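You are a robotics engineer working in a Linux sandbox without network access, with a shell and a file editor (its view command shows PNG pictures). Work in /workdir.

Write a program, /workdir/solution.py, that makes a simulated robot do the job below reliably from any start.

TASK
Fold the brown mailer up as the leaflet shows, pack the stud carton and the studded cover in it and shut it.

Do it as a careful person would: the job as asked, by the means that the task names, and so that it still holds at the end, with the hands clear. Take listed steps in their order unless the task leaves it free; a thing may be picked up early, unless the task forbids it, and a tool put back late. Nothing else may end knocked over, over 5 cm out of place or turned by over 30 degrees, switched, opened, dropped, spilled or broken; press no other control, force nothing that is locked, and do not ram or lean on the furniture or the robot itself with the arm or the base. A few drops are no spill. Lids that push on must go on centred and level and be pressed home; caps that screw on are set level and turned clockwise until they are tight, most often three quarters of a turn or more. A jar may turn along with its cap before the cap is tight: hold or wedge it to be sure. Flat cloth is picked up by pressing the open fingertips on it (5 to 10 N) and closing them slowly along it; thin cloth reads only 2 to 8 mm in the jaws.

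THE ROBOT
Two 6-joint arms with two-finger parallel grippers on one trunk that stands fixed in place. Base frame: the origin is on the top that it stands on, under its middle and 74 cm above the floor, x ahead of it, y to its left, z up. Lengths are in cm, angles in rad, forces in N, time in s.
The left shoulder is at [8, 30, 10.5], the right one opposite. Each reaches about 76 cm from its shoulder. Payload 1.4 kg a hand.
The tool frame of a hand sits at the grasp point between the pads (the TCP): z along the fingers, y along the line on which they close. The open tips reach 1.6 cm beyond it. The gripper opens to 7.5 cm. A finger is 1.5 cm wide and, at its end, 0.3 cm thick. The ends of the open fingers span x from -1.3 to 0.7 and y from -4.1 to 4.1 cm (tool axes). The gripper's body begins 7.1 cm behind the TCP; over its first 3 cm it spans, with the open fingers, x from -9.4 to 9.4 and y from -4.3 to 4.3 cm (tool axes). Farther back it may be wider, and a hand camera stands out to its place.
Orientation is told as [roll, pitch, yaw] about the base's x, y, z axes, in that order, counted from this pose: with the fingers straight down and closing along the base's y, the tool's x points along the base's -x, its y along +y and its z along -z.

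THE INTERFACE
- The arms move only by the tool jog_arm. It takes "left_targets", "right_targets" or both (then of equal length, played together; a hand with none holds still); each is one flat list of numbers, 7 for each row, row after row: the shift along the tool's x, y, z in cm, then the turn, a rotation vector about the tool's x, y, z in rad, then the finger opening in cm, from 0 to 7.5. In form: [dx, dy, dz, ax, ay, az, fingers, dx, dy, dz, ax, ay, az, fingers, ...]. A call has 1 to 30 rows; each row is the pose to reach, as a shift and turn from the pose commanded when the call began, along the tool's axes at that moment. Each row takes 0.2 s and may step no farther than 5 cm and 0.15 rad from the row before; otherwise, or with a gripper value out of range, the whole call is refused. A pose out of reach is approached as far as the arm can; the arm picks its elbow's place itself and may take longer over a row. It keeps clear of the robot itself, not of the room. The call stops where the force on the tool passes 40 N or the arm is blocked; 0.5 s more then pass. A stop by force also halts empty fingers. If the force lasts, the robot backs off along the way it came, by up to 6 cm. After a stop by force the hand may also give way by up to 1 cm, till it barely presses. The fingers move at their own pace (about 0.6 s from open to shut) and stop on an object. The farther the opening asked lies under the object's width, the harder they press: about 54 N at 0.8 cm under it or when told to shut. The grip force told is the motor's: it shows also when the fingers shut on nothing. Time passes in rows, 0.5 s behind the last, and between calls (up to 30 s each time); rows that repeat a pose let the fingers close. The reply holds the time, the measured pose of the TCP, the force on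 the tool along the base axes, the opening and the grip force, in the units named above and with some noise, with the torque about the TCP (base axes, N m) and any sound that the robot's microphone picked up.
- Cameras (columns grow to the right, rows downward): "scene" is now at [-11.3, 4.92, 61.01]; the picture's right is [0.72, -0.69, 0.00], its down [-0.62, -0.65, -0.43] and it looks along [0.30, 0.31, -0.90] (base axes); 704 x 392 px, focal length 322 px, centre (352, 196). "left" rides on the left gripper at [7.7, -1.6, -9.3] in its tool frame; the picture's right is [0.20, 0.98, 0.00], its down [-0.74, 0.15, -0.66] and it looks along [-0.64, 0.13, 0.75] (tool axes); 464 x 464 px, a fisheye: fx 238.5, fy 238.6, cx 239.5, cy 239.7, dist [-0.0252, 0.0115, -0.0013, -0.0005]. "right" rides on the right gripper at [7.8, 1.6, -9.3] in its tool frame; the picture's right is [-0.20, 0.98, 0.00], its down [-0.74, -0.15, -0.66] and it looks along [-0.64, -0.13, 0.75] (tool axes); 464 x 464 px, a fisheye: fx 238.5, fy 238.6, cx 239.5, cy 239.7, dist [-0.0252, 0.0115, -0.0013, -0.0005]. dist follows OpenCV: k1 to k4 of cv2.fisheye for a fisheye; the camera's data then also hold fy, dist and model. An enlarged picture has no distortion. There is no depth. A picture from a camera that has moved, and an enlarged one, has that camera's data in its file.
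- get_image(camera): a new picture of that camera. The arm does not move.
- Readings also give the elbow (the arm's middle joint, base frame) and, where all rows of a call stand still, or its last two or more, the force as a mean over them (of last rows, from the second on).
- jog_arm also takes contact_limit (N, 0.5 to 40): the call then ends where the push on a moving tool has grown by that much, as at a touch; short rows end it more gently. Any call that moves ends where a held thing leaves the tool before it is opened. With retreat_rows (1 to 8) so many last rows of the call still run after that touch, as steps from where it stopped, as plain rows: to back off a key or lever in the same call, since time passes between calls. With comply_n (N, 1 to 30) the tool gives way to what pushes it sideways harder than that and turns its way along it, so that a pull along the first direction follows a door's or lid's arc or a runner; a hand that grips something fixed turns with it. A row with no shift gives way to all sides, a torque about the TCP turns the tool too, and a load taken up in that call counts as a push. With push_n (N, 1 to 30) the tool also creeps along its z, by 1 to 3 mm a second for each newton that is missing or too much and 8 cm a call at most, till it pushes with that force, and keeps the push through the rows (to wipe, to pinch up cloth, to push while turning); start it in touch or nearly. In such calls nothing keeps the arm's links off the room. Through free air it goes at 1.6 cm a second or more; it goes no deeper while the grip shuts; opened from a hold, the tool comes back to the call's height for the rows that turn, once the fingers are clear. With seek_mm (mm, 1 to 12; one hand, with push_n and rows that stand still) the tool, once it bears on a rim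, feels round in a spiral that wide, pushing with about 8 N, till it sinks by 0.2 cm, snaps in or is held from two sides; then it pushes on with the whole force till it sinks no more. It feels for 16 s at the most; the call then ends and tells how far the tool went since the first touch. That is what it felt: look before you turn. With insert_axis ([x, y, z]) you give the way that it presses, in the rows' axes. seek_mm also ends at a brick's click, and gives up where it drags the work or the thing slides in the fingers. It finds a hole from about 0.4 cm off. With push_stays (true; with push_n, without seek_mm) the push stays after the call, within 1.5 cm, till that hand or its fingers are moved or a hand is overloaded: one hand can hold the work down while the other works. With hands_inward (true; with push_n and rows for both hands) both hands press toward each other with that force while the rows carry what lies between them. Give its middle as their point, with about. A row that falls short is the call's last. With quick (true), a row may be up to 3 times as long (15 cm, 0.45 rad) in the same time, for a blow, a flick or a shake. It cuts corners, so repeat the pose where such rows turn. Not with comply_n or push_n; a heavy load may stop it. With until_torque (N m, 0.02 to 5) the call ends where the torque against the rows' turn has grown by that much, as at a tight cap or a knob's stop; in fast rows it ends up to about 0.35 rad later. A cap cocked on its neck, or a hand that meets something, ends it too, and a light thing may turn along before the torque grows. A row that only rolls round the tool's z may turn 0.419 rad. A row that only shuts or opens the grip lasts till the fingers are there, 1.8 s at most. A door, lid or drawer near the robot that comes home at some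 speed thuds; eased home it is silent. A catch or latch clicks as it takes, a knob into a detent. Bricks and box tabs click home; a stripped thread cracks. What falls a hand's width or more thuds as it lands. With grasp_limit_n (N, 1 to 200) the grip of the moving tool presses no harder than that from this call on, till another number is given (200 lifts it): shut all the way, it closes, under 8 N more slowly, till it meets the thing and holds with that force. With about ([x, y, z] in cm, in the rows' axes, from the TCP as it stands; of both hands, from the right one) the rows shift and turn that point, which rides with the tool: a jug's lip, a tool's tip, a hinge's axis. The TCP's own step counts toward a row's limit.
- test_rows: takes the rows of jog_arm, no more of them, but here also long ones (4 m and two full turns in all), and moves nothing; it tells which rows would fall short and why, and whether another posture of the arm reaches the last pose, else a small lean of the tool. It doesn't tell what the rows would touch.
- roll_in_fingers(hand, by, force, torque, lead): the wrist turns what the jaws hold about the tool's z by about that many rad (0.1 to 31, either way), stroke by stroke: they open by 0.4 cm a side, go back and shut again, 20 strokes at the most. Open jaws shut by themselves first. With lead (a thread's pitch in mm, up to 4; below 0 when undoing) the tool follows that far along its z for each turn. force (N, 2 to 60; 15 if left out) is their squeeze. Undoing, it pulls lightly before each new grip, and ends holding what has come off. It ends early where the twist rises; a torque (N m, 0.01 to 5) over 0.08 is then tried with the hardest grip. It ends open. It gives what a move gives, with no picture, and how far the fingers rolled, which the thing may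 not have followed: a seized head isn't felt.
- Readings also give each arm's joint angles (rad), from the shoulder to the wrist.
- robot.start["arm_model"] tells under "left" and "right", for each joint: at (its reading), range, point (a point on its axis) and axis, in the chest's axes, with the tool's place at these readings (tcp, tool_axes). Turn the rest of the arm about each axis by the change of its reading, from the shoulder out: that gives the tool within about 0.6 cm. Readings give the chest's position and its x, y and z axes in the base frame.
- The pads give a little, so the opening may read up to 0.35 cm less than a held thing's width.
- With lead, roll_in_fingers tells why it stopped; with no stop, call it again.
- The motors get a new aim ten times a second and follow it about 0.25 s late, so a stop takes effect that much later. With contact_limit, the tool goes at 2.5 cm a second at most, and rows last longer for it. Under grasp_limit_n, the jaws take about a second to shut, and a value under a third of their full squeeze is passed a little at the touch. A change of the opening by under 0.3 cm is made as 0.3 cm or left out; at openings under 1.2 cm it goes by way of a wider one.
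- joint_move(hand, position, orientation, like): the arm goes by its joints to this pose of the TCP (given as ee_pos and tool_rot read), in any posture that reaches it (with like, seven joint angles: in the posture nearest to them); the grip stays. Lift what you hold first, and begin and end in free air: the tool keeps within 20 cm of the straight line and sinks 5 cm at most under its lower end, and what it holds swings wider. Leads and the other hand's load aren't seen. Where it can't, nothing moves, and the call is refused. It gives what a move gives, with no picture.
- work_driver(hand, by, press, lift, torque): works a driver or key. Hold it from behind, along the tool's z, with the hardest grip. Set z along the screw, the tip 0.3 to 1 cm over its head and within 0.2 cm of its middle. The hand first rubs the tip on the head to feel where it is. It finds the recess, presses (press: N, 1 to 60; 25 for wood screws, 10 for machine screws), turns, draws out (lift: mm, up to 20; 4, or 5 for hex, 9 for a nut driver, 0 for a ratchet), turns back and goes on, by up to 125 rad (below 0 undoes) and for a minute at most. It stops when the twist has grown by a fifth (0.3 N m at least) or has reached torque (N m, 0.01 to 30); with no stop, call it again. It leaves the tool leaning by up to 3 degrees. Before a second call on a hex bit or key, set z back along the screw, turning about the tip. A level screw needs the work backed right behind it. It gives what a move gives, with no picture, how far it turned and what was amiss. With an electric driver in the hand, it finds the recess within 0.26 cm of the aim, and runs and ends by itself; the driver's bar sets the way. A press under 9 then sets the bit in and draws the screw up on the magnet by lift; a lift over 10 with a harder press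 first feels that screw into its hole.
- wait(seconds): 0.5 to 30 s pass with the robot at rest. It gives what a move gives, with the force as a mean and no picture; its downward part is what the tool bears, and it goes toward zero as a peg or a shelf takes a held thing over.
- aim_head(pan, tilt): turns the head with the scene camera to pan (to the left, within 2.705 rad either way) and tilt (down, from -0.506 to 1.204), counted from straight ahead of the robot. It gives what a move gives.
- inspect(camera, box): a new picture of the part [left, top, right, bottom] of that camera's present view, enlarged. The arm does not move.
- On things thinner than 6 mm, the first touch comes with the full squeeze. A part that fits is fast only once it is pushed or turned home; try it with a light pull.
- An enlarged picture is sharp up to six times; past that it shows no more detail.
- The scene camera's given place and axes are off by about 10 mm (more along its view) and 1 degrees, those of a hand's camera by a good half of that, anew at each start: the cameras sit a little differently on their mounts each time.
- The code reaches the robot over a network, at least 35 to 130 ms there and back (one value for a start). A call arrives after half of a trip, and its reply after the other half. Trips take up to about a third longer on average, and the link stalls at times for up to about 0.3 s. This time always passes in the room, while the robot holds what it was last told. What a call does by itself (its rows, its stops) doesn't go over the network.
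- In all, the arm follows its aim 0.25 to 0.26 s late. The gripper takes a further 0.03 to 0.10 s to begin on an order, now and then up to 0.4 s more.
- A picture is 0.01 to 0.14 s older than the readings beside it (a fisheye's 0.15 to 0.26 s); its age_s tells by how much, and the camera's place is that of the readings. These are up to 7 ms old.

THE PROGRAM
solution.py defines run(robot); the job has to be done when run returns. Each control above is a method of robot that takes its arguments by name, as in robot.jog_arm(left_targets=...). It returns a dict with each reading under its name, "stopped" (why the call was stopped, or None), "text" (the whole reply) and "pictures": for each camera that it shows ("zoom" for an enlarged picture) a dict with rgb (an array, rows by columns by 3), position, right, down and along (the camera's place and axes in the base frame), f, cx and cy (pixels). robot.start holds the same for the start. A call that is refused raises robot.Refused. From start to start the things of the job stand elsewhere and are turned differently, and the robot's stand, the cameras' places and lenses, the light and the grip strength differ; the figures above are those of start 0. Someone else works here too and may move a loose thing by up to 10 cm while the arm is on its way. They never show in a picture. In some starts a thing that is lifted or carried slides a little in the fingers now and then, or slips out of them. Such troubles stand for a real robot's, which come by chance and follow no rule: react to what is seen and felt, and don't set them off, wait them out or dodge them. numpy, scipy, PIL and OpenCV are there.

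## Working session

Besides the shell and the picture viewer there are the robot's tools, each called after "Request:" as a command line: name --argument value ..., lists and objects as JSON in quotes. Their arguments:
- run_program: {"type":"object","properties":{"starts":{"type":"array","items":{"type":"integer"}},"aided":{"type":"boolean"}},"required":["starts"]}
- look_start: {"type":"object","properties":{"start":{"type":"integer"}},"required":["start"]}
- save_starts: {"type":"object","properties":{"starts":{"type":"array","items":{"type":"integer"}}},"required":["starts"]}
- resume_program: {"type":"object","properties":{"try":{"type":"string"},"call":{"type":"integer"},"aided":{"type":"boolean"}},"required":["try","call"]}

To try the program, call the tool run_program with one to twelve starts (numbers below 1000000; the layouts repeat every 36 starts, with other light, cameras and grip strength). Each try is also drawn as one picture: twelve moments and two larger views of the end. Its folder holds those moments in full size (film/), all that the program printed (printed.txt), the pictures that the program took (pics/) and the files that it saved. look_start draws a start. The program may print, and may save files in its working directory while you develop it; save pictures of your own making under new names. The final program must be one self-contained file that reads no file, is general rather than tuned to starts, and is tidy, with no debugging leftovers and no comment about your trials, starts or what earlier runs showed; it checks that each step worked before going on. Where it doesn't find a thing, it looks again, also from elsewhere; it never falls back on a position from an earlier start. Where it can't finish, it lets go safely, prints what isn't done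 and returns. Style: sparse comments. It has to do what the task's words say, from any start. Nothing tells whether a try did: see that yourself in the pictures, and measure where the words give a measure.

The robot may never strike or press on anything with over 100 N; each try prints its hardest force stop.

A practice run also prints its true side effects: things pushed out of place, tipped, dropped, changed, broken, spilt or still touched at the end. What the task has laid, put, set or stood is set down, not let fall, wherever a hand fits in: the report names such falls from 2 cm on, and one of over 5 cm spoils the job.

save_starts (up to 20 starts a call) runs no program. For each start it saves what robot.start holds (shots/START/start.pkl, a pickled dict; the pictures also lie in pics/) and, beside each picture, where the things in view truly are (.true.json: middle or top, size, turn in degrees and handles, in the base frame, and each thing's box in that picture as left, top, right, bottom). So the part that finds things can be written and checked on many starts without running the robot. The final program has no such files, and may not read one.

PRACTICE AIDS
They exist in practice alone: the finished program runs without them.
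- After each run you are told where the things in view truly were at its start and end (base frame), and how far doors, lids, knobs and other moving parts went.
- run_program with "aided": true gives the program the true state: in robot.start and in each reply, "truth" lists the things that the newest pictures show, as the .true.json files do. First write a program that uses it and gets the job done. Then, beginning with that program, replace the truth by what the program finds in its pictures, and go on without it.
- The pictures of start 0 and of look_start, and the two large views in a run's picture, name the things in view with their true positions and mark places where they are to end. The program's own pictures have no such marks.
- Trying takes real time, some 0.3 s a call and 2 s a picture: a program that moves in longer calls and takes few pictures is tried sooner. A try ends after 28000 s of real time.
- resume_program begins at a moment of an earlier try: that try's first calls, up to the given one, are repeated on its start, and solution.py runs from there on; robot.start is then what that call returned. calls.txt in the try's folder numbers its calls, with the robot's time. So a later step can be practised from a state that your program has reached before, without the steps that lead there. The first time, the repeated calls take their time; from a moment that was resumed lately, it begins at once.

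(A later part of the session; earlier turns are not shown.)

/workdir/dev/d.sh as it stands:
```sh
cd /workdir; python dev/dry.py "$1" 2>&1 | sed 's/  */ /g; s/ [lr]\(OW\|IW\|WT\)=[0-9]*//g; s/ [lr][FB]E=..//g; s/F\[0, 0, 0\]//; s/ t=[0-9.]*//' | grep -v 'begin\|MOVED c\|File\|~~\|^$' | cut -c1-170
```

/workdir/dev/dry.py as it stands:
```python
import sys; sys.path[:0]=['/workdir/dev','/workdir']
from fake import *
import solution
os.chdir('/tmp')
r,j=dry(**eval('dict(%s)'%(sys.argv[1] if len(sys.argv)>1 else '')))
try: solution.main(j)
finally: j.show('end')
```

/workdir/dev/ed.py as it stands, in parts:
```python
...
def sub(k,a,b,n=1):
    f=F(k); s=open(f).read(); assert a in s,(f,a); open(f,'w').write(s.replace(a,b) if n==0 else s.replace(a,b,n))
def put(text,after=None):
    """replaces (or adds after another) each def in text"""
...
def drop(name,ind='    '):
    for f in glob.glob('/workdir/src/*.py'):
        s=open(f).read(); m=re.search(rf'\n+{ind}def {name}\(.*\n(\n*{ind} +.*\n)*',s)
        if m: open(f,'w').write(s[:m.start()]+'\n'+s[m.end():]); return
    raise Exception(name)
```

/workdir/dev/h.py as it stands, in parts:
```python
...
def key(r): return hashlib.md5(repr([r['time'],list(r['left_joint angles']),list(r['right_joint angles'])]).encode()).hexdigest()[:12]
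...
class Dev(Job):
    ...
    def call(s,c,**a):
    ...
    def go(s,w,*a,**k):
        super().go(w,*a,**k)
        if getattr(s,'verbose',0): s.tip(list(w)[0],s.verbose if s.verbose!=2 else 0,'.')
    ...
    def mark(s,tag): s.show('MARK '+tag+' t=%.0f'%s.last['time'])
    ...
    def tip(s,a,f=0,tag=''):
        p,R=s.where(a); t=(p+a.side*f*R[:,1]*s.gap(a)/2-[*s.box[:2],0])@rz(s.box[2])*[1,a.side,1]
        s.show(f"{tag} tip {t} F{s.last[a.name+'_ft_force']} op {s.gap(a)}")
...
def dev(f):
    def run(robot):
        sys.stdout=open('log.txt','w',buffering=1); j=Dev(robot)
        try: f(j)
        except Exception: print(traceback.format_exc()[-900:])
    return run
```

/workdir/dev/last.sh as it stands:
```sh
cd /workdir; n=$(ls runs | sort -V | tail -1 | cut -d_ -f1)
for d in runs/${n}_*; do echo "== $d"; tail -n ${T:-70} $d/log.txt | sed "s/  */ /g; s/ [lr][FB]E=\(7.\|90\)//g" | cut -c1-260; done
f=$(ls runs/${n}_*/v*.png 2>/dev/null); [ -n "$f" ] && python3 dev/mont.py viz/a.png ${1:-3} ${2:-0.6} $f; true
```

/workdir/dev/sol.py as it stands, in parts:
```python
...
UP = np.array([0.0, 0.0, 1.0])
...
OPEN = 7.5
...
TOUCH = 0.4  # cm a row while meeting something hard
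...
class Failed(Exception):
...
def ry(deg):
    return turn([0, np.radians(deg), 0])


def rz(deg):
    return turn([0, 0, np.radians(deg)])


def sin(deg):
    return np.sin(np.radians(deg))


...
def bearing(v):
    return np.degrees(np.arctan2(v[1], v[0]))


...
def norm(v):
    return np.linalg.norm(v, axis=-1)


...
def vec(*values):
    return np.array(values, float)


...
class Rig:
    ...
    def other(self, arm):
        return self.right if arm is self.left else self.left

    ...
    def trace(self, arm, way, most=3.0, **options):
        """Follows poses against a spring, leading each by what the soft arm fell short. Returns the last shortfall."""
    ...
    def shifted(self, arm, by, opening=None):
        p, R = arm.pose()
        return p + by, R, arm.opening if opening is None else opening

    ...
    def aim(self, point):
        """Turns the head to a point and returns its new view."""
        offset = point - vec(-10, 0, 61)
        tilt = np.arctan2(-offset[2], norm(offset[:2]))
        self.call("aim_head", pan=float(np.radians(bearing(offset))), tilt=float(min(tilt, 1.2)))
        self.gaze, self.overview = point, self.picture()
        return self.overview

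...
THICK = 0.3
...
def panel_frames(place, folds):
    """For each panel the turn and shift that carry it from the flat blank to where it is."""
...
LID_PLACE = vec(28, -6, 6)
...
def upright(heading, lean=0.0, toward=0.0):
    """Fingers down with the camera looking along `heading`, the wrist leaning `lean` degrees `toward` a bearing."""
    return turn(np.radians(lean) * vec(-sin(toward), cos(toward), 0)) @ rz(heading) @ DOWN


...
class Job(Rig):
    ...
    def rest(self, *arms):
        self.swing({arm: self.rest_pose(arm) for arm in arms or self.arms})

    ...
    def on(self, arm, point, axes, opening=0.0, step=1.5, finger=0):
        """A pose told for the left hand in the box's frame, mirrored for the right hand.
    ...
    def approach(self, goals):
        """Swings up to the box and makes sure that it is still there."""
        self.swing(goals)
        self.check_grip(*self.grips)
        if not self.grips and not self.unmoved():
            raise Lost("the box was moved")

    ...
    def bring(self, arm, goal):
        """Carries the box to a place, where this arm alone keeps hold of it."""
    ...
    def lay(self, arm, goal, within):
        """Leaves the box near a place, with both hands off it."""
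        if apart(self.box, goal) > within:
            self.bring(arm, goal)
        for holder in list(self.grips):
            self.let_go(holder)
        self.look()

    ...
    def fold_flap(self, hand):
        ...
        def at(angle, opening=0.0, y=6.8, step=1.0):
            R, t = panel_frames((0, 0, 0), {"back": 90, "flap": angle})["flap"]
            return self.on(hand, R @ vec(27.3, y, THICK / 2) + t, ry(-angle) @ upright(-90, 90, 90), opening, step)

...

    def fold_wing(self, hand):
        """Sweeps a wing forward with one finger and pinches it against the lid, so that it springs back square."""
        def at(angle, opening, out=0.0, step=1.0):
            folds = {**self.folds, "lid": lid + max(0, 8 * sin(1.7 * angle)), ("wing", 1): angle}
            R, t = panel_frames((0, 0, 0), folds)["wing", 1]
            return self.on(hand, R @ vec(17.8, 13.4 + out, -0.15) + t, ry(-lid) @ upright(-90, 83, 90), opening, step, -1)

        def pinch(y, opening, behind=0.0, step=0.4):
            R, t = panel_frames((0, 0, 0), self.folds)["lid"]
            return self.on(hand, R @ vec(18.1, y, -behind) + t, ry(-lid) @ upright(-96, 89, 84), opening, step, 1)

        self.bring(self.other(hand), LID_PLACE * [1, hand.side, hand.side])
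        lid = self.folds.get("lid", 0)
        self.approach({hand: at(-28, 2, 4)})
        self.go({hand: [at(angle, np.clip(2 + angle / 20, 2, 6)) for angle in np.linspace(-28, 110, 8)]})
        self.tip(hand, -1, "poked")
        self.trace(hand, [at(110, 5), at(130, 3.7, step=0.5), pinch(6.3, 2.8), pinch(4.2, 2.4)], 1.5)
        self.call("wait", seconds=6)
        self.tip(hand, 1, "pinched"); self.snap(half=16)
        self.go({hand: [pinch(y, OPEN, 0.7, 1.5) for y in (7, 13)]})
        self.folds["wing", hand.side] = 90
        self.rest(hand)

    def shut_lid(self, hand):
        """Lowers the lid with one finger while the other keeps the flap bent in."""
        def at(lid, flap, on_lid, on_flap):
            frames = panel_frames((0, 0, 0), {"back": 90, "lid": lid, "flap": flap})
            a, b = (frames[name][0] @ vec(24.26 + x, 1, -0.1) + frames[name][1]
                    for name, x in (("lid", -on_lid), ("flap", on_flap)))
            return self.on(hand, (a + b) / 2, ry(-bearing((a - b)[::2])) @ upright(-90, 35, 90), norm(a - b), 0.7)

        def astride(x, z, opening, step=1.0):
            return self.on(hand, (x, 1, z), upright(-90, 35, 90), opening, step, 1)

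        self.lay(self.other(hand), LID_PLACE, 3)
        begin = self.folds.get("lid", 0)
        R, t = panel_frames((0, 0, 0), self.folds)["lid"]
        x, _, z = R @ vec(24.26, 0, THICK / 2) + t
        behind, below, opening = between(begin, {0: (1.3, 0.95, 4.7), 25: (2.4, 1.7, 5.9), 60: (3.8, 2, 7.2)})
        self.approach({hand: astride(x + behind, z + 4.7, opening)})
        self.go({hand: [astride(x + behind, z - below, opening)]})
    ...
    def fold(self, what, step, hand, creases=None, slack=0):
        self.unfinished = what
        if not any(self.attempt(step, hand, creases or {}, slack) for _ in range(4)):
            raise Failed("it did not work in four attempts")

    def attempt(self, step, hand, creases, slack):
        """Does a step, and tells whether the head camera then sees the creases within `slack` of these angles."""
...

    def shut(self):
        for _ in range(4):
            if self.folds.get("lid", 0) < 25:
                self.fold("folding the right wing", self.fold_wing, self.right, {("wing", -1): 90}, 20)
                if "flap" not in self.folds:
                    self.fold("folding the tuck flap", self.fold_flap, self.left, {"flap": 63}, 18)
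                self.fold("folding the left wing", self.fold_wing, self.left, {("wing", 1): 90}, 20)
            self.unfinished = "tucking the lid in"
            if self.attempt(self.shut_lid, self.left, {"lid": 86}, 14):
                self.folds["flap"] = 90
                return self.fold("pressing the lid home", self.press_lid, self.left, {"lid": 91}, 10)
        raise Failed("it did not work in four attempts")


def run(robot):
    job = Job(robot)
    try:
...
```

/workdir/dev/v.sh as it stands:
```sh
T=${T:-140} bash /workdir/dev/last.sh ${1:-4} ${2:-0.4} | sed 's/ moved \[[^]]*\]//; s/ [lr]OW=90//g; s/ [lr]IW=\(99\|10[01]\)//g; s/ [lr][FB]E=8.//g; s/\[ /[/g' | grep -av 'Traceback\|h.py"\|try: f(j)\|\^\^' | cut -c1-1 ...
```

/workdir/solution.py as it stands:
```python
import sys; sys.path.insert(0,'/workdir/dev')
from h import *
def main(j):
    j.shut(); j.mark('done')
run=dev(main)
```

```bash
cd /workdir; bash dev/v.sh 5 0.33 | sed 's/ [lr]\(OW\|IW\|WT\)=[0-9]*//g' | grep -v 'MOVED c' | head -60
```

```text
== runs/086_start4
 File "/workdir/dev/sol.py", line 1360, in fold_flap
 self.check_grip(hand)
 File "/workdir/dev/sol.py", line 1093, in check_grip
 raise Lost("the card is not in the jaws")
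sol.Lost: the card is not in the jaws

[478] LOOK 0.023 err [0.27 0.13 0.24] FW=90/90 BW=96/91 FLAP=5/0 0.6s
[478] MARK begin folding the tuck flap t=972 box [28.5 -6.8 4. ] FW=90 BW=91 LID=8 rWG=94
[480] LOOK 0.009 err [0.25 -0.04 -0.31] FW=90/90 BW=96/91 FLAP=4/0 0.2s
[481] held tip [-2.27 10.55 3.58] F[-0.9, 0.9, 1.5] op 0.86 box [28.5 -7. 4. ] FW=90 BW=91 LID=8 rWG=94
[483] LOOK 0.011 err [0.28 0.03 0.35] FW=90/90 BW=97/91 FLAP=5/0 0.3s
[485] clasped tip [5.93 6.75 21.22] F[-1.5, 0.6, 0.4] op 0.2 box [28. -6.4 5. ] FW=90 BW=89 rWG=94 FLAP=4
[491] turned tip [3.15 6.85 16.92] F[-1.3, -1.9, 2.1] op 0.2 box [28.4 -6.4 4. ] FW=90 BW=88 LID=5 rWG=94 FLAP=107
[496] LOOK 0.007 err [0.24 -0.06 -0.52] FW=90/90 BW=94/89 FLAP=63/62 0.7s
[496] MARK begin folding the left wing t=1017 box [28.2 -6.3 5. ] FW=90 BW=89 LID=5 rWG=94 FLAP=62
[498] LOOK 0.007 err [0.31 -0.04 0.02] FW=90/90 BW=94/89 FLAP=63/62 0.3s
[500] poked tip [4.02 9.36 11.68] F[0.9, 9.5, 0.5] op 5.99 box [27.3 -6.5 8. ] FW=90 BW=91 LID=12 lWG=19 rWG=96 FLAP=62
[505] pinched tip [7.56 4.26 12.51] F[4.4, 11.3, 2.2] op 2.54 box [27.2 -6.9 8. ] FW=90 BW=90 LID=12 lWG=22 rWG=97 FLAP=62
[509] LOOK 0.016 err [0.28 -0.06 -0.35] FW=90/90 BW=98/90 FLAP=63/62 lWG=4/9 0.8s
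[509] MARK begin folding the left wing t=1049 box [26.4 -5.2 11. ] FW=90 BW=90 LID=9 lWG=9 rWG=92 FLAP=62
[511] LOOK 0.009 err [0.23 -0.08 -0.03] FW=90/90 BW=97/90 FLAP=63/62 0.3s
[513] poked tip [1.28 8.97 11. ] F[-2.8, 3.3, -0.2] op 6.08 box [28.4 -6.8 3. ] FW=90 BW=91 LID=10 lWG=99 rWG=93 FLAP=62
[518] pinched tip [5.2 4.15 12.34] F[-0.3, 4.9, 0.0] op 2.39 box [28.8 -7.3 2. ] FW=90 BW=91 LID=11 lWG=158 rWG=93 FLAP=61
[522] LOOK 0.004 err [0.25 -0.07 0.28] FW=90/90 BW=98/91 FLAP=63/61 lWG=93/94 0.8s
[522] MARK begin tucking the lid in t=1081 box [28.7 -7. 2. ] FW=90 BW=91 LID=9 lWG=94 rWG=93 FLAP=61
[525] LOOK 0.021 err [0.26 0.11 0.52] FW=90/90 BW=98/91 FLAP=63/61 0.3s
[527] LOOK 0.019 err [0.23 0.12 0.73] FW=90/90 BW=97/91 FLAP=63/61 0.3s
[528] poke tip [4.83 1.09 17.78] F[2.7, -1.1, 4.3] op 4.7 box [28.7 -7. 2. ] FW=90 BW=91 LID=9 lWG=93 rWG=93 FLAP=86
[532] wings False tip [2.02 0.47 11.78] F[2.6, -2.2, 3.2] op 4.77 box [27.6 -7. 4. ] FW=90 BW=91 LID=23 lWG=93 rWG=93 FLAP=125
[535] flap tip [1.09 0.39 11.48] F[2.4, -1.4, 6.3] op 5.22 box [26.8 -6.9 2. ] FW=90 BW=91 LID=24 lWG=93 rWG=93 FLAP=112
[538] pressed tip [2.32 -0.92 12.05] F[-1.0, 3.6, 14.1] op 6.98 box [27.1 -7.7 -1. ] FW=90 BW=90 LID=16 lWG=93 rWG=93 FLAP=83
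 [539] MOVED box [27.1 -7.7 -1. ] [24.2 -6.5 0. ]
[541] LOOK 0.024 err [0.3 0.15 0.42] FW=90/90 BW=94/91 FLAP=63/60 LID=5/8 0.8s
[541] MARK begin folding the right wing t=1119 box [24.2 -6.5 0. ] FW=90 BW=91 LID=8 lWG=93 rWG=93 FLAP=60
[543] LOOK 0.004 err [0.27 -0. -0.05] FW=90/90 BW=94/91 FLAP=63/60 LID=5/8 0.3s
[544] held tip [-2.06 10.59 3.71] F[-2.0, 1.3, 1.2] op 0.86 box [24.2 -6.6 0. ] FW=90 BW=91 LID=8 lWG=93 rWG=93 FLAP=60
[546] LOOK 0.023 err [0.24 0.01 -0.11] FW=90/90 BW=94/91 FLAP=63/60 LID=6/8 0.3s
[549] LOOK 0.018 err [0.3 0.1 -0.1] FW=90/90 BW=94/91 FLAP=63/60 LID=6/8 0.3s
[551] LOOK 0.047 err [0.24 0.29 0.08] FW=90/90 BW=93/91 FLAP=63/60 LID=6/8 0.3s
[552] held tip [-2.18 10.67 3.59] F[-0.1, -1.3, 2.0] op 0.86 box [26.7 -0.3 -1. ] FW=90 BW=91 LID=8 lWG=93 rWG=93 FLAP=62
[554] LOOK 0.005 err [0.21 0.17 1.22] BW=94/91 LID=6/8 0.3s
[556] poked tip [1.08 8.69 10.86] F[-3.6, -2.7, -0.5] op 6.08 box [27.4 5.8 -7. ] FW=90 BW=91 LID=9 lWG=93 rWG=110 FLAP=62
[561] pinched tip [4.84 4.14 12.22] F[-2.1, -2.6, 0.1] op 2.41 box [27.6 5.9 -6. ] FW=90 BW=90 LID=9 lWG=93 rWG=158 FLAP=62
[565] LOOK 0.004 err [0.19 0.27 -0.03] FW=90/90 BW=93/90 rWG=90/94 FLAP=63/62 LID=5/9 0.9s
[565] MARK begin folding the left wing t=1182 box [27.6 5.9 -6. ] FW=90 BW=90 LID=9 lWG=93 rWG=94 FLAP=62
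[568] LOOK 0.016 err [0.14 0.15 -0.5 ] FW=90/90 BW=93/90 FLAP=63/62 LID=6/8 0.3s
[570] LOOK 0.009 err [0.12 -0. 0.04] FW=90/90 BW=93/90 FLAP=63/62 LID=6/8 0.3s
[571] held tip [-2.14 10.51 3.97] F[-0.2, 0.7, 1.8] op 0.86 box [27.6 5.9 -6. ] FW=90 BW=90 LID=8 lWG=93 rWG=94 FLAP=62
[573] LOOK 0.005 err [0.25 -0.07 0.44] FW=90/90 BW=93/90 FLAP=63/62 LID=6/8 0.3s
[575] poked tip [1.17 8.94 11.01] F[-3.8, 2.4, 0.1] op 5.98 box [27.9 -6. 6. ] FW=90 BW=90 LID=8 lWG=106 rWG=94 FLAP=62
[580] pinched tip [5.14 4.07 12.27] F[-1.5, 3.6, 0.1] op 2.43 box [28.1 -6.3 6. ] FW=90 BW=90 LID=9 lWG=158 rWG=94 FLAP=62
[584] LOOK 0.004 err [0.3 0.01 -0.22] FW=90/90 BW=93/90 FLAP=63/62 lWG=91/94 LID=6/9 0.9s
[584] MARK begin tucking the lid in t=1233 box [28.1 -6.3 6. ] FW=90 BW=90 LID=9 lWG=94 rWG=94 FLAP=62
[587] LOOK 0.023 err [0.29 0.18 0.16] FW=90/90 BW=92/90 FLAP=62/62 LID=7/9 0.3s
[589] LOOK 0.020 err [0.26 0.19 0.11] FW=90/90 BW=91/90 FLAP=63/62 LID=9/9 0.3s
[590] poke tip [5.24 0.92 17.29] F[3.6, -3.3, 3.9] op 5.11 box [28.1 -6.3 6. ] FW=90 BW=90 LID=10 lWG=94 rWG=94 FLAP=93
[594] wings False tip [2.05 0.46 11.65] F[2.9, -1.8, 5.7] op 4.72 box [28. -6.3 6. ] FW=90 BW=91 LID=32 lWG=94 rWG=94 FLAP=131
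[597] flap tip [1.12 0.13 11.51] F[1.6, -1.6, 5.9] op 5.15 box [26.6 -6.8 6. ] FW=90 BW=91 LID=27 lWG=94 rWG=94 FLAP=122
[600] pressed tip [1.92 -0.78 11.64] F[-1.4, 3.9, 15.4] op 7.02 box [26.7 -7.1 3. ] FW=90 BW=91 LID=21 lWG=94 rWG=94 FLAP=80
```

```bash
cd /workdir; head -12 runs/086_start4/log.txt | sed 's/  */ /g; s/ [lr]\(OW\|IW\|WT\)=[0-9]*//g; s/ [lr][FB]E=..//g' | cut -c1-170 | tail -7; grep -a 'poke t\|wings \|flap t\|pressed' runs/086_start4/log.txt | tail -7 | sed 's/  */ /g; s/ [lr]\(OW\|IW\|WT\)=[0-9]*//g; s/ [lr][FB]E=..//g' | cut -c1-170; ls runs/086_start4/v*.png | grep -v L.png | tr '\n' ' '; ls runs/060_start13/v*.png; grep -n "def shut_lid" -A22 runs/060_start13/solution.py | head -5; cat runs/060_start13/solution.py
```

```text
[439] poked tip [ 4.25 9.1 11.64] F[1.6, -6.5, -0.3] op 5.98 box [27.6 6.2 -7. ] FW=89 BW=91 LID=10 rWG=19
[444] pinched tip [ 6.46 4.13 12.37] F[1.7, -6.8, 2.7] op 2.45 box [27.4 6.5 -8. ] FW=89 BW=91 LID=19 rWG=20
[449] LOOK 0.016 err [0.24 0.2 0.49] moved [-0.89 -0.03 -2.16] FW=90/89 BW=99/91 rWG=2/8 0.7s
[449] MARK begin folding the right wing t=891 box [26.9 5.5 -9. ] FW=89 BW=91 LID=9 rWG=8
[451] LOOK 0.009 err [ 0.22 0.22 -0.01] moved [0.42 0.12 0.99] FW=90/89 BW=99/91 0.2s
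[453] poked tip [ 1.1 8.9 10.81] F[-1.1, -4.0, 0.6] op 6.01 box [28.5 6.4 -5. ] FW=89 BW=91 LID=12 rWG=98
[458] pinched tip [ 4.51 4.11 12.45] F[0.8, -4.6, 0.4] op 2.3 box [28.8 6.8 -3. ] FW=90 BW=91 LID=14 rWG=160
[657] wings False tip [ 2.15 0.42 11.44] F[2.6, -1.7, 5.9] op 4.81 box [29.3 -6. 5. ] FW=89 BW=91 LID=33 lWG=94 rWG=94 FLAP=131
[660] flap tip [ 1.48 0.29 11.38] F[1.8, -0.3, 5.4] op 5.38 box [28.2 -6.3 6. ] FW=89 BW=91 LID=27 lWG=94 rWG=94 FLAP=116
[663] pressed tip [ 1.95 -0.71 11.67] F[-0.5, 4.0, 15.7] op 6.82 box [27.9 -6.7 5. ] FW=89 BW=91 LID=22 lWG=94 rWG=94 FLAP=78
[717] poke tip [ 5.09 1.08 16.75] F[3.1, -1.9, 3.7] op 5.51 box [28. -6.8 5. ] FW=89 BW=90 LID=15 lWG=94 rWG=94 FLAP=96
[720] wings False tip [ 2. 0.49 11.47] F[2.5, -1.0, 4.2] op 4.75 box [27.9 -6.9 5. ] FW=89 BW=91 LID=32 lWG=94 rWG=94 FLAP=131
[723] flap tip [ 1.36 0.23 11.75] F[2.0, -1.5, 6.7] op 5.36 box [26.1 -7.1 4. ] FW=89 BW=91 LID=22 lWG=94 rWG=94 FLAP=98
[726] pressed tip [ 2.37 -0.27 11.85] F[-1.3, 3.3, 14.7] op 6.98 box [26. -7.1 2. ] tilt 4 FW=89 BW=90 LID=21 lWG=94 rWG=94 FLAP=84
runs/086_start4/v446.png runs/086_start4/v459.png runs/086_start4/v492.png runs/086_start4/v506.png runs/086_start4/v519.png runs/086_start4/v536.png runs/086_start4/v562.png runs/086_start4/v581.png runs/086_start4/v598.png runs/086_start4/v626.png runs/086_start4/v645.png runs/086_start4/v661.png runs/086_start4/v687.png runs/086_start4/v708.png runs/086_start4/v724.png runs/060_start13/v356.png
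runs/060_start13/v361.png
import sys; sys.path.insert(0,'/workdir/dev')
from h import *
def main(j):
    L,R=j.arms
    j.verbose=-1; j.shut_lid(L); j.mark('done'); j.snap(half=18); j.call('wait',seconds=20); j.show('later'); print(j.clicks)
run=dev(main)
```

```bash
cd /workdir; python - <<'E'
import sys; sys.path.insert(0,'/workdir/dev')
from ed import *
drop('shut_lid')
put('''
    def fold_wing(self, hand):
        """Sweeps a wing forward with one finger and pinches it against the lid, so that it springs back square."""
        def at(angle, opening, out=0.0, step=1.0):
            folds = {**self.folds, "lid": lid + max(0, 10 * sin(1.7 * angle)), ("wing", 1): angle}
            R, t = panel_frames((0, 0, 0), folds)["wing", 1]
            axes = ry(-lid) @ rz(np.interp(angle, (45, 110), (25, 0))) @ upright(-90, 83, 90)
            return self.on(hand, R @ vec(17.8, 13.7 + out, -0.15) + t, axes, opening, step, -1)

        def pinch(y, opening, behind=0.0, step=0.4):
            R, t = panel_frames((0, 0, 0), self.folds)["lid"]
            return self.on(hand, R @ vec(18.1, y, -behind) + t, ry(-lid) @ upright(-96, 89, 84), opening, step, 1)

        self.bring(self.other(hand), LID_PLACE * [1, hand.side, hand.side])
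        lid = self.folds["lid"]
        self.approach({hand: at(-28, 2, 4)})
        self.go({hand: [at(angle, np.clip(2 + angle / 20, 2, 6)) for angle in np.linspace(-28, 110, 8)]})
        self.tip(hand, -1, "poked")
        self.trace(hand, [at(110, 5), at(130, 3.7, step=0.5), pinch(6.3, 2.9), pinch(4.2, 2.65)], 1.5)
        self.call("wait", seconds=6)
        self.tip(hand, 1, f"pinched {self.last[hand.name + '_finger_force']}")
        self.go({hand: [pinch(y, OPEN, 0.7, 1.5) for y in (7, 13)]})
        self.folds["wing", hand.side] = 90
        self.rest(hand)

    def astride(self, hand, lid, behind, below, opening, step=1.0):
        """The pose with the jaws across the flap's crease, told by where the rear fingertip is from that crease."""
        R, t = panel_frames((0, 0, 0), {**self.folds, "lid": lid})["lid"]
        return self.on(hand, R @ vec(24.26, 1, THICK / 2) + t + (behind, 0, -below), upright(-90, 35, 90), opening, step, 1)

    def lower_lid(self, hand):
        """Creases the lid forward till the wings are in the box."""
        at = partial(self.astride, hand)
        self.lay(self.other(hand), LID_PLACE, 3)
        begin = self.folds["lid"]
        self.approach({hand: at(begin, 1.4, -4.7, 4.4)})
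        self.go({hand: [at(begin, 1.4, 1.3, 4.4)]})
        self.tip(hand, 1, "poke")
        keys = [(10, 0.4, 1.7, 2.8), (22, 0.7, 2, 2.8), (35, 1.4, 2, 3.4), (50, 2.4, 2, 5.5), (66, 3.3, 1.4, 7), (81, 3.6, 0.4, 7)]
        self.trace(hand, [at(*key, 0.7) for key in keys if key[0] > begin], 1.5)
        self.call("wait", seconds=5)
        self.tip(hand, 1, "lowered")
        self.go({hand: [self.shifted(hand, 2 * UP), at(25, 0, -6, 7, 2)]})
        self.rest(hand)

    def tuck_flap(self, hand):
        """Bends the flap in between the fingers, and lowers the lid with it."""
        def at(lid, flap, up=0.0):
            frames = panel_frames((0, 0, 0), {**self.folds, "lid": lid, "flap": flap})
            a, b = (frames[name][0] @ vec(x, 1, -0.1) + frames[name][1] for name, x in (("lid", 19.6), ("flap", 27.8)))
            return self.on(hand, (a + b) / 2 + up * UP, ry(-bearing((a - b)[::2])) @ upright(-90, 35, 90), norm(a - b), 0.5)

        self.lay(self.other(hand), LID_PLACE, 6)
        lid = min(self.folds["lid"] + 3, 55)
        self.approach({hand: at(lid, 60, 6)})
        self.trace(hand, [at(lid, 60), at(lid, 95), at(lid, 125), at(60, 126), at(66, 122), at(72, 114)], 1)
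        self.tip(hand, 1, "flap")
        self.go({hand: [self.astride(hand, 75, 4.5, 1, 7), self.astride(hand, 90, 4.5, 0, 7, TOUCH)]})
        self.call("wait", seconds=4)
        self.tip(hand, 1, "pressed")
        self.go({hand: [self.astride(hand, 90, 4.5, -12, 7, 2)]})
        self.rest(hand)
''','fold_flap')
put('''
    def shut(self):
        self.folds["lid"] = 0
        for _ in range(3):
            self.fold("folding the right wing", self.fold_wing, self.right, {("wing", -1): 90}, 20)
            if "flap" not in self.folds:
                self.fold("folding the tuck flap", self.fold_flap, self.left, {"flap": 63}, 18)
            self.fold("folding the left wing", self.fold_wing, self.left, {("wing", 1): 90}, 20)
            self.unfinished = "lowering the lid"
            if any(self.attempt(self.lower_lid, self.left, {"lid": 48}, 13) for _ in range(2)):
                break
        else:
            raise Failed("its wings did not go in")
        self.fold("tucking the flap in", self.tuck_flap, self.left, {"lid": 86, "flap": 93}, 14)
        self.fold("pressing the lid home", self.press_lid, self.left, {"lid": 91}, 10)
''')
sub('60','''panel_frames((0, 0, 0), {"back": 90, "flap": angle})["flap"]''','''panel_frames((0, 0, 0), {**self.folds, "flap": angle})["flap"]''')
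E
cat > solution.py <<'E'
import sys; sys.path.insert(0,'/workdir/dev')
from h import *
def main(j):
    if j.gaze is None: j.aim(vec(28,0,0)); j.locked=list(j.arms)
    j.folds['lid']=0; j.lay(j.right,LID_PLACE,3); j.verbose=1
    if j.attempt(j.lower_lid,j.left,{'lid':48},13) and j.attempt(j.tuck_flap,j.left,{"lid": 86, "flap": 93}, 14):
        j.attempt(j.press_lid,j.left,{'lid':91},10)
    j.mark('done')
run=dev(main)
E
bash dev/d.sh "box=(28,-6,6),muf=1.4,angles={**TRAY,'lWG':90,'rWG':90,'FLAP':63},items=((28.5,-10,6,.3),(28,-2,6,.3))" | head -64; sed -n 479,481p runs/085_start4/calls.txt | cut -c1-60
```

```text
[3] LOOK 0.003 err [ 0.04 -0.01 0.04] moved [ 0.04 -0.01 0.04] FW=89/89 BW=90/89 LID=0/1 FLAP=64/63 0.7s
[4] LOOK 0.003 err [ 0.04 -0.01 0.03] moved [ 0. 0. -0.01] FW=89/89 BW=90/89 LID=0/1 FLAP=64/63 0.6s
[6] LOOK 0.003 err [ 0.04 -0.01 0.04] moved [-0. -0. 0.01] FW=89/89 BW=89/89 LID=1/1 FLAP=63/63 0.6s
[7] . tip [ 7.45 0.82 17.55]  op 4.4 box [28. -6. 6.] FW=89 BW=84 LID=8 lWG=90 rWG=90 FLAP=106
 hits l.f1/FLAP:1.8
[7] poke tip [ 7.45 0.82 17.55]  op 4.4 box [28. -6. 6.] FW=89 BW=84 LID=8 lWG=90 rWG=90 FLAP=106
[8] . tip [ 4.42 0.79 17.02]  op 2.82 box [28. -6. 5.9] FW=89 BW=83 LID=20 lWG=90 rWG=90 FLAP=104
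 hits l.f1/FLAP:2.4 l.f0/LID:3.7
[9] . tip [ 2.22 0.8 15.61]  op 2.81 box [28.1 -6. 5.9] tilt 3 FW=89 BW=82 LID=40 lWG=90 rWG=90 FLAP=95
 hits l.f0/LID:1.7 l.f1/FLAP:2.2
[10] . tip [ 0.67 1. 13.88]  op 3.41 box [28.2 -6. 5.8] FW=89 BW=82 LID=50 lWG=91 rWG=91 FLAP=89
 hits l.f1/FLAP:2.1
[11] . tip [-0.25 1.19 11.7 ]  op 5.5 box [28.2 -5.9 5.7] FW=89 BW=91 LID=56 lWG=94 rWG=94 FLAP=71
 hits l.f1/FLAP:1.6
[12] . tip [-1.11 1.15 9.75]  op 7.0 box [28.2 -5.9 5.7] FW=89 BW=91 LID=66 lWG=96 rWG=96 FLAP=63
 hits l.f1/FLAP:0.4 l.f0/LID:0.7
[13] . tip [-1.83 1.04 8. ]  op 7.01 box [28.2 -6. 5.8] FW=89 BW=91 LID=79 lWG=97 rWG=97 FLAP=63
 hits l.f0/LID:0.8
[14] lowered tip [-2. 1.04 7.85]  op 7.0 box [28.1 -6. 5.8] FW=89 BW=91 LID=80 lWG=96 rWG=96 FLAP=63
 hits l.f0/LID:0.7
[15] . tip [ 1.19 1.01 23.16]  op 7.0 box [28.1 -6. 5.8] FW=89 BW=91 LID=50 lWG=93 rWG=93 FLAP=63
 hits l.f0/LID:0.6
[17] LOOK 0.005 err [0.08 0.02 0.04] moved [ 0.13 0.03 -0.19] FW=89/89 BW=92/91 LID=48/49 FLAP=64/63 1.2s
[18] LOOK 0.005 err [0.08 0.02 0.04] moved [0. 0. 0.01] FW=89/89 BW=92/91 LID=48/49 FLAP=64/63 0.6s
[20] LOOK 0.003 err [0.07 0.01 0.01] moved [-0.01 -0.01 -0.04] FW=89/89 BW=92/91 LID=48/49 FLAP=65/63 0.6s
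[21] . tip [ 0.07 0.92 10.94]  op 7.37 box [28.1 -6. 5.8] FW=89 BW=91 LID=53 lWG=93 rWG=93 FLAP=63
 hits l.f0/LID:0.5
[22] . tip [ 0.02 0.97 10.82]  op 5.97 box [28.2 -6. 5.8] FW=89 BW=87 LID=60 lWG=94 rWG=94 FLAP=82
 hits l.f0/LID:0.4 l.f1/FLAP:1.0
[23] . tip [ 0.17 0.95 10.85]  op 4.38 box [28.2 -6. 5.8] FW=89 BW=84 LID=63 lWG=94 rWG=94 FLAP=111
 hits l.f1/FLAP:2.4 l.f0/LID:1.1
[24] . tip [-0.45 0.94 9.9 ]  op 4.32 box [28.3 -6. 5.7] FW=89 BW=84 LID=72 lWG=95 rWG=95 FLAP=109
 hits l.f0/LID:1.1 l.f1/FLAP:2.3
[25] . tip [-0.75 0.96 9.21]  op 4.54 box [28.6 -5.9 5.4] FW=89 BW=83 LID=78 lWG=96 rWG=96 FLAP=100
 hits l.f0/LID:0.9 l.f1/FLAP:2.2
[26] . tip [-0.85 1. 8.72]  op 4.98 box [28.8 -5.9 5.2] FW=86 BW=84 LID=82 lWG=96 rWG=96 FLAP=91
 hits l.f0/LID:0.5 l.f1/FLAP:1.7
[26] flap tip [-0.85 1. 8.72]  op 4.98 box [28.8 -5.9 5.2] FW=86 BW=84 LID=82 lWG=96 rWG=96 FLAP=91
[27] . tip [-1.35 0.79 6.29]  op 7.0 box [28.8 -6. 5.3] FW=86 BW=91 LID=91 lWG=96 rWG=96 FLAP=89
 hits l.f1/FLAP:0.5 l.f0/LID:2.2
[28] pressed tip [-1.38 0.63 6.28]  op 7.0 box [28.8 -6. 5.3] FW=87 BW=91 LID=92 lWG=96 rWG=96 FLAP=89
 hits l.f0/LID:2.5
[29] . tip [-1.57 0.99 17.86]  op 7.0 box [28.8 -6. 5.3] FW=87 BW=91 LID=91 lWG=97 rWG=97 FLAP=89
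 hits l.f0/LID:2.4
[31] LOOK 0.009 err [0.01 0. 0.08] moved [ 0.63 -0.02 -0.46] FW=89/87 BW=92/91 LID=86/91 FLAP=93/90 1.2s
[33] LOOK 0.008 err [ 0.01 -0. 0.05] moved [ 0. -0. -0.03] FW=89/87 BW=92/91 0.6s
[34] . tip [-3.83 -0.22 6.04]  op -0.0 box [28.8 -6. 5.4] FW=87 BW=90 LID=92 lWG=96 rWG=96 FLAP=88
 hits l.f0/LID:5.0 l.f1/LID:2.2
[35] home tip [-3.68 -0.6 6.06]  op -0.0 box [28.9 -6.1 5.5] FW=88 BW=90 LID=92 lWG=96 rWG=96 FLAP=88
 hits l.f0/LID:5.0 l.f1/LID:2.0
[36] . tip [-3.89 -0.04 11.5 ]  op -0.0 box [28.9 -6.1 5.5] FW=88 BW=91 LID=91 lWG=96 rWG=96 FLAP=89
 hits l.f0/LID:4.8 l.f1/LID:1.4
[38] LOOK 0.011 err [ 0.01 -0.03 0.17] moved [ 0.1 -0.13 0.29] FW=89/88 BW=92/91 LID=91/91 1.1s
[38] done box [28.9 -6.1 5.5] FW=88 BW=91 LID=91 lWG=96 rWG=96 FLAP=89
[38] end box [28.9 -6.1 5.5] FW=88 BW=91 LID=91 lWG=96 rWG=96 FLAP=89
479 974.5 s jog_arm
480 974.6 s inspect
481 977.6 s jog_arm
```

Request:
resume_program --try "085_start4" --call 480 --aided true

```text
start 4: the program ran to its end; ended at 1043 s after 31 calls; force stops 0; side effects: none; picture: runs/087_start4/film.png
truly, at the start (base frame, cm): brown mailer middle [22.8, 8.7, 0.2], turned 63.0 degrees; stud carton middle [27.4, 37.9, 1.0], turned -33.0 degrees; brown mailer inside top [22.4, 8.9, 0.3], turned 63.0 degrees; studded cover middle [10.5, 47.9, 0.9], turned 165.0 degrees; brown mailer right inner wall middle [32.2, 27.0, 0.2], turned to 0.0 degrees (shut 90.0, open 0.0); brown mailer right wall top middle [30.7, 24.1, 0.2], turned to 0.0 degrees (shut 90.0, open 0.0); brown mailer right outer wall middle [29.1, 21.1, 0.2], turned to 0.0 degrees (shut 90.0, open 0.0); brown mailer right front ear middle [36.9, 16.3, 0.2], turned to -0.0 degrees (shut 90.0, open 0.0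); brown mailer right back ear middle [20.7, 24.6, 0.2], turned to 0.0 degrees (shut 90.0, open 0.0); brown mailer front wall middle [31.0, 4.5, 0.2], turned to 0.0 degrees (shut 90.0, open 0.0); brown mailer left front ear middle [24.8, -7.2, 0.2], turned to -0.0 degrees (shut 90.0, open 0.0); brown mailer right lid wing middle [11.9, 27.7, 0.2], turned to 0.0 degrees (shut 90.0, open 0.0); brown mailer back wall middle [14.6, 12.9, 0.2], turned to -0.0 degrees (shut 90.0, open 0.0); brown mailer left inner wall middle [13.4, -9.7, 0.2], turned to 0.0 degrees (shut 90.0, open 0.0); brown mailer left wall top middle [14.9, -6.7, 0.2], turned to 0.0 degrees (shut 90.0, open 0.0); brown mailer left outer wall middle [16.5, -3.7, 0.2], turned to 0.0 degrees (shut 90.0, open 0.0)
truly, at the end (base frame, cm): brown mailer middle [28.8, -6.5, 0.2], turned -85.0 degrees; brown mailer right wall top middle [29.7, -17.0, 6.3], turned to 81.0 degrees (shut 90.0, open 0.0); brown mailer right outer wall middle [29.8, -17.3, 3.2], turned to 89.6 degrees (shut 90.0, open 0.0); brown mailer tuck flap middle [22.3, -7.1, 12.1], turned to 52.9 degrees (shut 90.0, open 0.0); brown mailer lid middle [29.8, -6.4, 9.6], turned to 54.6 degrees (shut 90.0, open 0.0); brown mailer front wall middle [22.7, -7.0, 3.2], turned to 90.9 degrees (shut 90.0, open 0.0); brown mailer left wall top middle [27.8, 4.0, 6.3], turned to 80.9 degrees (shut 90.0, open 0.0); brown mailer left outer wall middle [27.8, 4.3, 3.2], turned to 89.6 degrees (shut 90.0, open 0.0); brown mailer left lid wing middle [27.6, 3.2, 7.8], turned to 88.1 degrees (shut 90.0, open 0.0); brown mailer left inner wall middle [27.8, 3.6, 3.4], turned to 98.4 degrees (shut 90.0, open 0.0)
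truly, parts that move: brown mailer right inner wall turns from 90 (shut) to 0 (open) degrees: 0 at the start, 0 to 99.8 on the way, 98.2 at the end; brown mailer right wall top turns from 90 (shut) to 0 (open) degrees: 0 at the start, 0 to 81.5 on the way, 81 at the end; brown mailer right outer wall turns from 90 (shut) to 0 (open) degrees: 0 at the start, 0 to 90.4 on the way, 89.6 at the end; brown mailer right front ear turns from 90 (shut) to 0 (open) degrees: -0 at the start, -0 to -0 on the way, -0 at the end; brown mailer right back ear turns from 90 (shut) to 0 (open) degrees: 0 at the start, 0 to 0 on the way, 0 at the end; brown mailer front wall turns from 90 (shut) to 0 (open) degrees: 0 at the start, 0 to 90.9 on the way, 90.9 at the end; brown mailer left front ear turns from 90 (shut) to 0 (open) degrees: -0 at the start, -0 to -0 on the way, -0 at the end; brown mailer right lid wing turns from 90 (shut) to 0 (open) degrees: 0 at the start, 0 to 145.5 on the way, 88.1 at the end
```

```bash
cd /workdir; bash dev/v.sh 5 0.33 | sed 's/ [lr]\(OW\|IW\|WT\)=[0-9]*//g' | grep -v 'MOVED c' | head -60
```

```text
== runs/087_start4
nearest state /workdir/states/s4_974.5.pkl 974.6
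[484] LOOK 0.012 err [0.28 -0. 0.14] FW=90/90 BW=92/91 FLAP=64/64 LID=0/-0 0.3s
[484] MARK begin tucking the lid in t=981 box [27.9 -6.8 5. ] FW=90 BW=91 lWG=85 rWG=84 FLAP=64
[485] LOOK 0.012 err [0.28 -0.01 0.16] FW=90/90 BW=92/91 FLAP=64/64 LID=0/-0 0.3s
[487] LOOK 0.012 err [0.27 0. -0.1 ] FW=90/90 BW=92/91 FLAP=64/64 LID=-0/-0 0.3s
[488] . tip [6.73 0.84 17.94] F[2.6, -1.5, 5.8] op 4.41 box [27.9 -6.8 5. ] FW=90 BW=91 lWG=85 rWG=84 FLAP=98
[488] poke tip [6.73 0.84 17.94] F[2.6, -1.5, 5.8] op 4.41 box [27.9 -6.8 5. ] FW=90 BW=91 lWG=85 rWG=84 FLAP=98
[489] . tip [4.22 0.93 17.64] F[4.0, -2.1, 7.6] op 2.79 box [27.9 -6.8 5. ] FW=90 BW=91 LID=8 lWG=85 rWG=84 FLAP=97
[490] . tip [2. 0.75 16.53] F[3.0, -0.3, 8.0] op 2.77 box [27.9 -6.8 5. ] FW=90 BW=91 LID=18 lWG=85 rWG=84 FLAP=97
[491] . tip [-0.13 0.25 14.03] F[1.9, -3.3, 4.3] op 3.53 box [27.9 -6.9 5. ] FW=90 BW=91 LID=37 lWG=87 rWG=87 FLAP=94
[492] . tip [-0.65 0.57 11.57] F[0.5, 0.0, 2.3] op 5.33 box [28. -6.8 5. ] FW=90 BW=91 LID=50 lWG=88 rWG=88 FLAP=85
[493] . tip [-1.02 1.16 9.64] F[4.6, -3.5, 4.0] op 6.98 box [28. -6.8 5. ] FW=90 BW=91 LID=63 lWG=88 rWG=88 FLAP=66
[494] . tip [-2.17 1.23 7.51] F[3.3, -2.1, 3.1] op 6.98 box [27.6 -6.9 5. ] FW=90 BW=91 LID=80 lWG=89 rWG=89 FLAP=64
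[495] lowered tip [-2.27 1.24 7.43] F[3.0, -1.9, 3.2] op 6.98 box [27.6 -6.9 5. ] FW=90 BW=91 LID=80 lWG=89 rWG=89 FLAP=64
[496] . tip [0.63 1.03 23.18] F[-2.6, 3.7, -5.1] op 6.97 box [26.3 -6.7 9. ] FW=90 BW=91 LID=49 lWG=88 rWG=88 FLAP=64
[498] LOOK 0.020 err [0.18 0.01 0.01] FW=90/90 BW=94/91 FLAP=65/64 LID=50/49 0.8s
[498] MARK begin tucking the lid in t=1013 box [26.3 -6.7 9. ] FW=90 BW=91 LID=49 lWG=88 rWG=88 FLAP=64
[499] LOOK 0.017 err [0.19 0.05 0.03] FW=90/90 BW=94/91 FLAP=66/64 LID=50/49 0.3s
[501] LOOK 0.013 err [0.19 0.05 -0.18] FW=90/90 BW=94/91 FLAP=66/64 LID=49/49 0.3s
[502] . tip [-0.23 0.89 10.66] F[1.1, -1.6, 2.6] op 7.45 box [26.3 -6.7 9. ] FW=90 BW=91 LID=54 lWG=88 rWG=88 FLAP=64
[503] . tip [-0.86 0.88 10.35] F[1.7, -4.1, 1.7] op 5.99 box [26.5 -6.7 8. ] FW=90 BW=91 LID=62 lWG=88 rWG=88 FLAP=69
 [504] MOVED box [26.5 -6.7 8. ] [28.9 -6.4 5. ]
[504] . tip [-0.15 0.97 10.37] F[-0.4, -0.3, 1.1] op 4.3 box [28.9 -6.4 5. ] FW=90 BW=91 LID=65 lWG=88 rWG=88 FLAP=70
[505] . tip [-0.75 0.95 9.73] F[1.4, -3.1, 2.9] op 4.3 box [28.9 -6.4 5. ] FW=90 BW=91 LID=71 lWG=88 rWG=88 FLAP=70
[506] . tip [-1.05 1.09 8.98] F[0.4, 1.1, 0.2] op 4.61 box [28.9 -6.4 5. ] FW=90 BW=91 LID=73 lWG=89 rWG=89 FLAP=69
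[507] . tip [-1.3 1.02 8.46] F[1.3, 0.3, 2.8] op 4.91 box [28.9 -6.4 5. ] FW=90 BW=91 LID=76 lWG=89 rWG=89 FLAP=69
[507] flap tip [-1.3 1.02 8.46] F[1.3, 0.3, 2.8] op 4.91 box [28.9 -6.4 5. ] FW=90 BW=91 LID=76 lWG=89 rWG=89 FLAP=69
[508] . tip [-1.24 0.42 6.81] F[0.1, 0.5, 6.7] op 7.0 box [28.9 -6.5 5. ] FW=91 BW=91 LID=86 lWG=89 rWG=89 FLAP=53
[509] pressed tip [-1.23 0.38 6.76] F[-0.4, 1.4, 6.6] op 7.0 box [28.9 -6.5 5. ] FW=91 BW=91 LID=86 lWG=89 rWG=89 FLAP=53
[510] . tip [-1.61 1.04 17.33] F[-3.3, 4.8, -4.2] op 7.0 box [28.8 -6.5 5. ] FW=91 BW=91 LID=55 lWG=88 rWG=88 FLAP=53
[512] LOOK 0.023 err [0.1 0. 0.58] FW=90/91 BW=94/91 FLAP=80/53 LID=61/55 0.9s
[512] MARK done t=1043 box [28.8 -6.5 5. ] FW=91 BW=91 LID=55 lWG=88 rWG=88 FLAP=53
```

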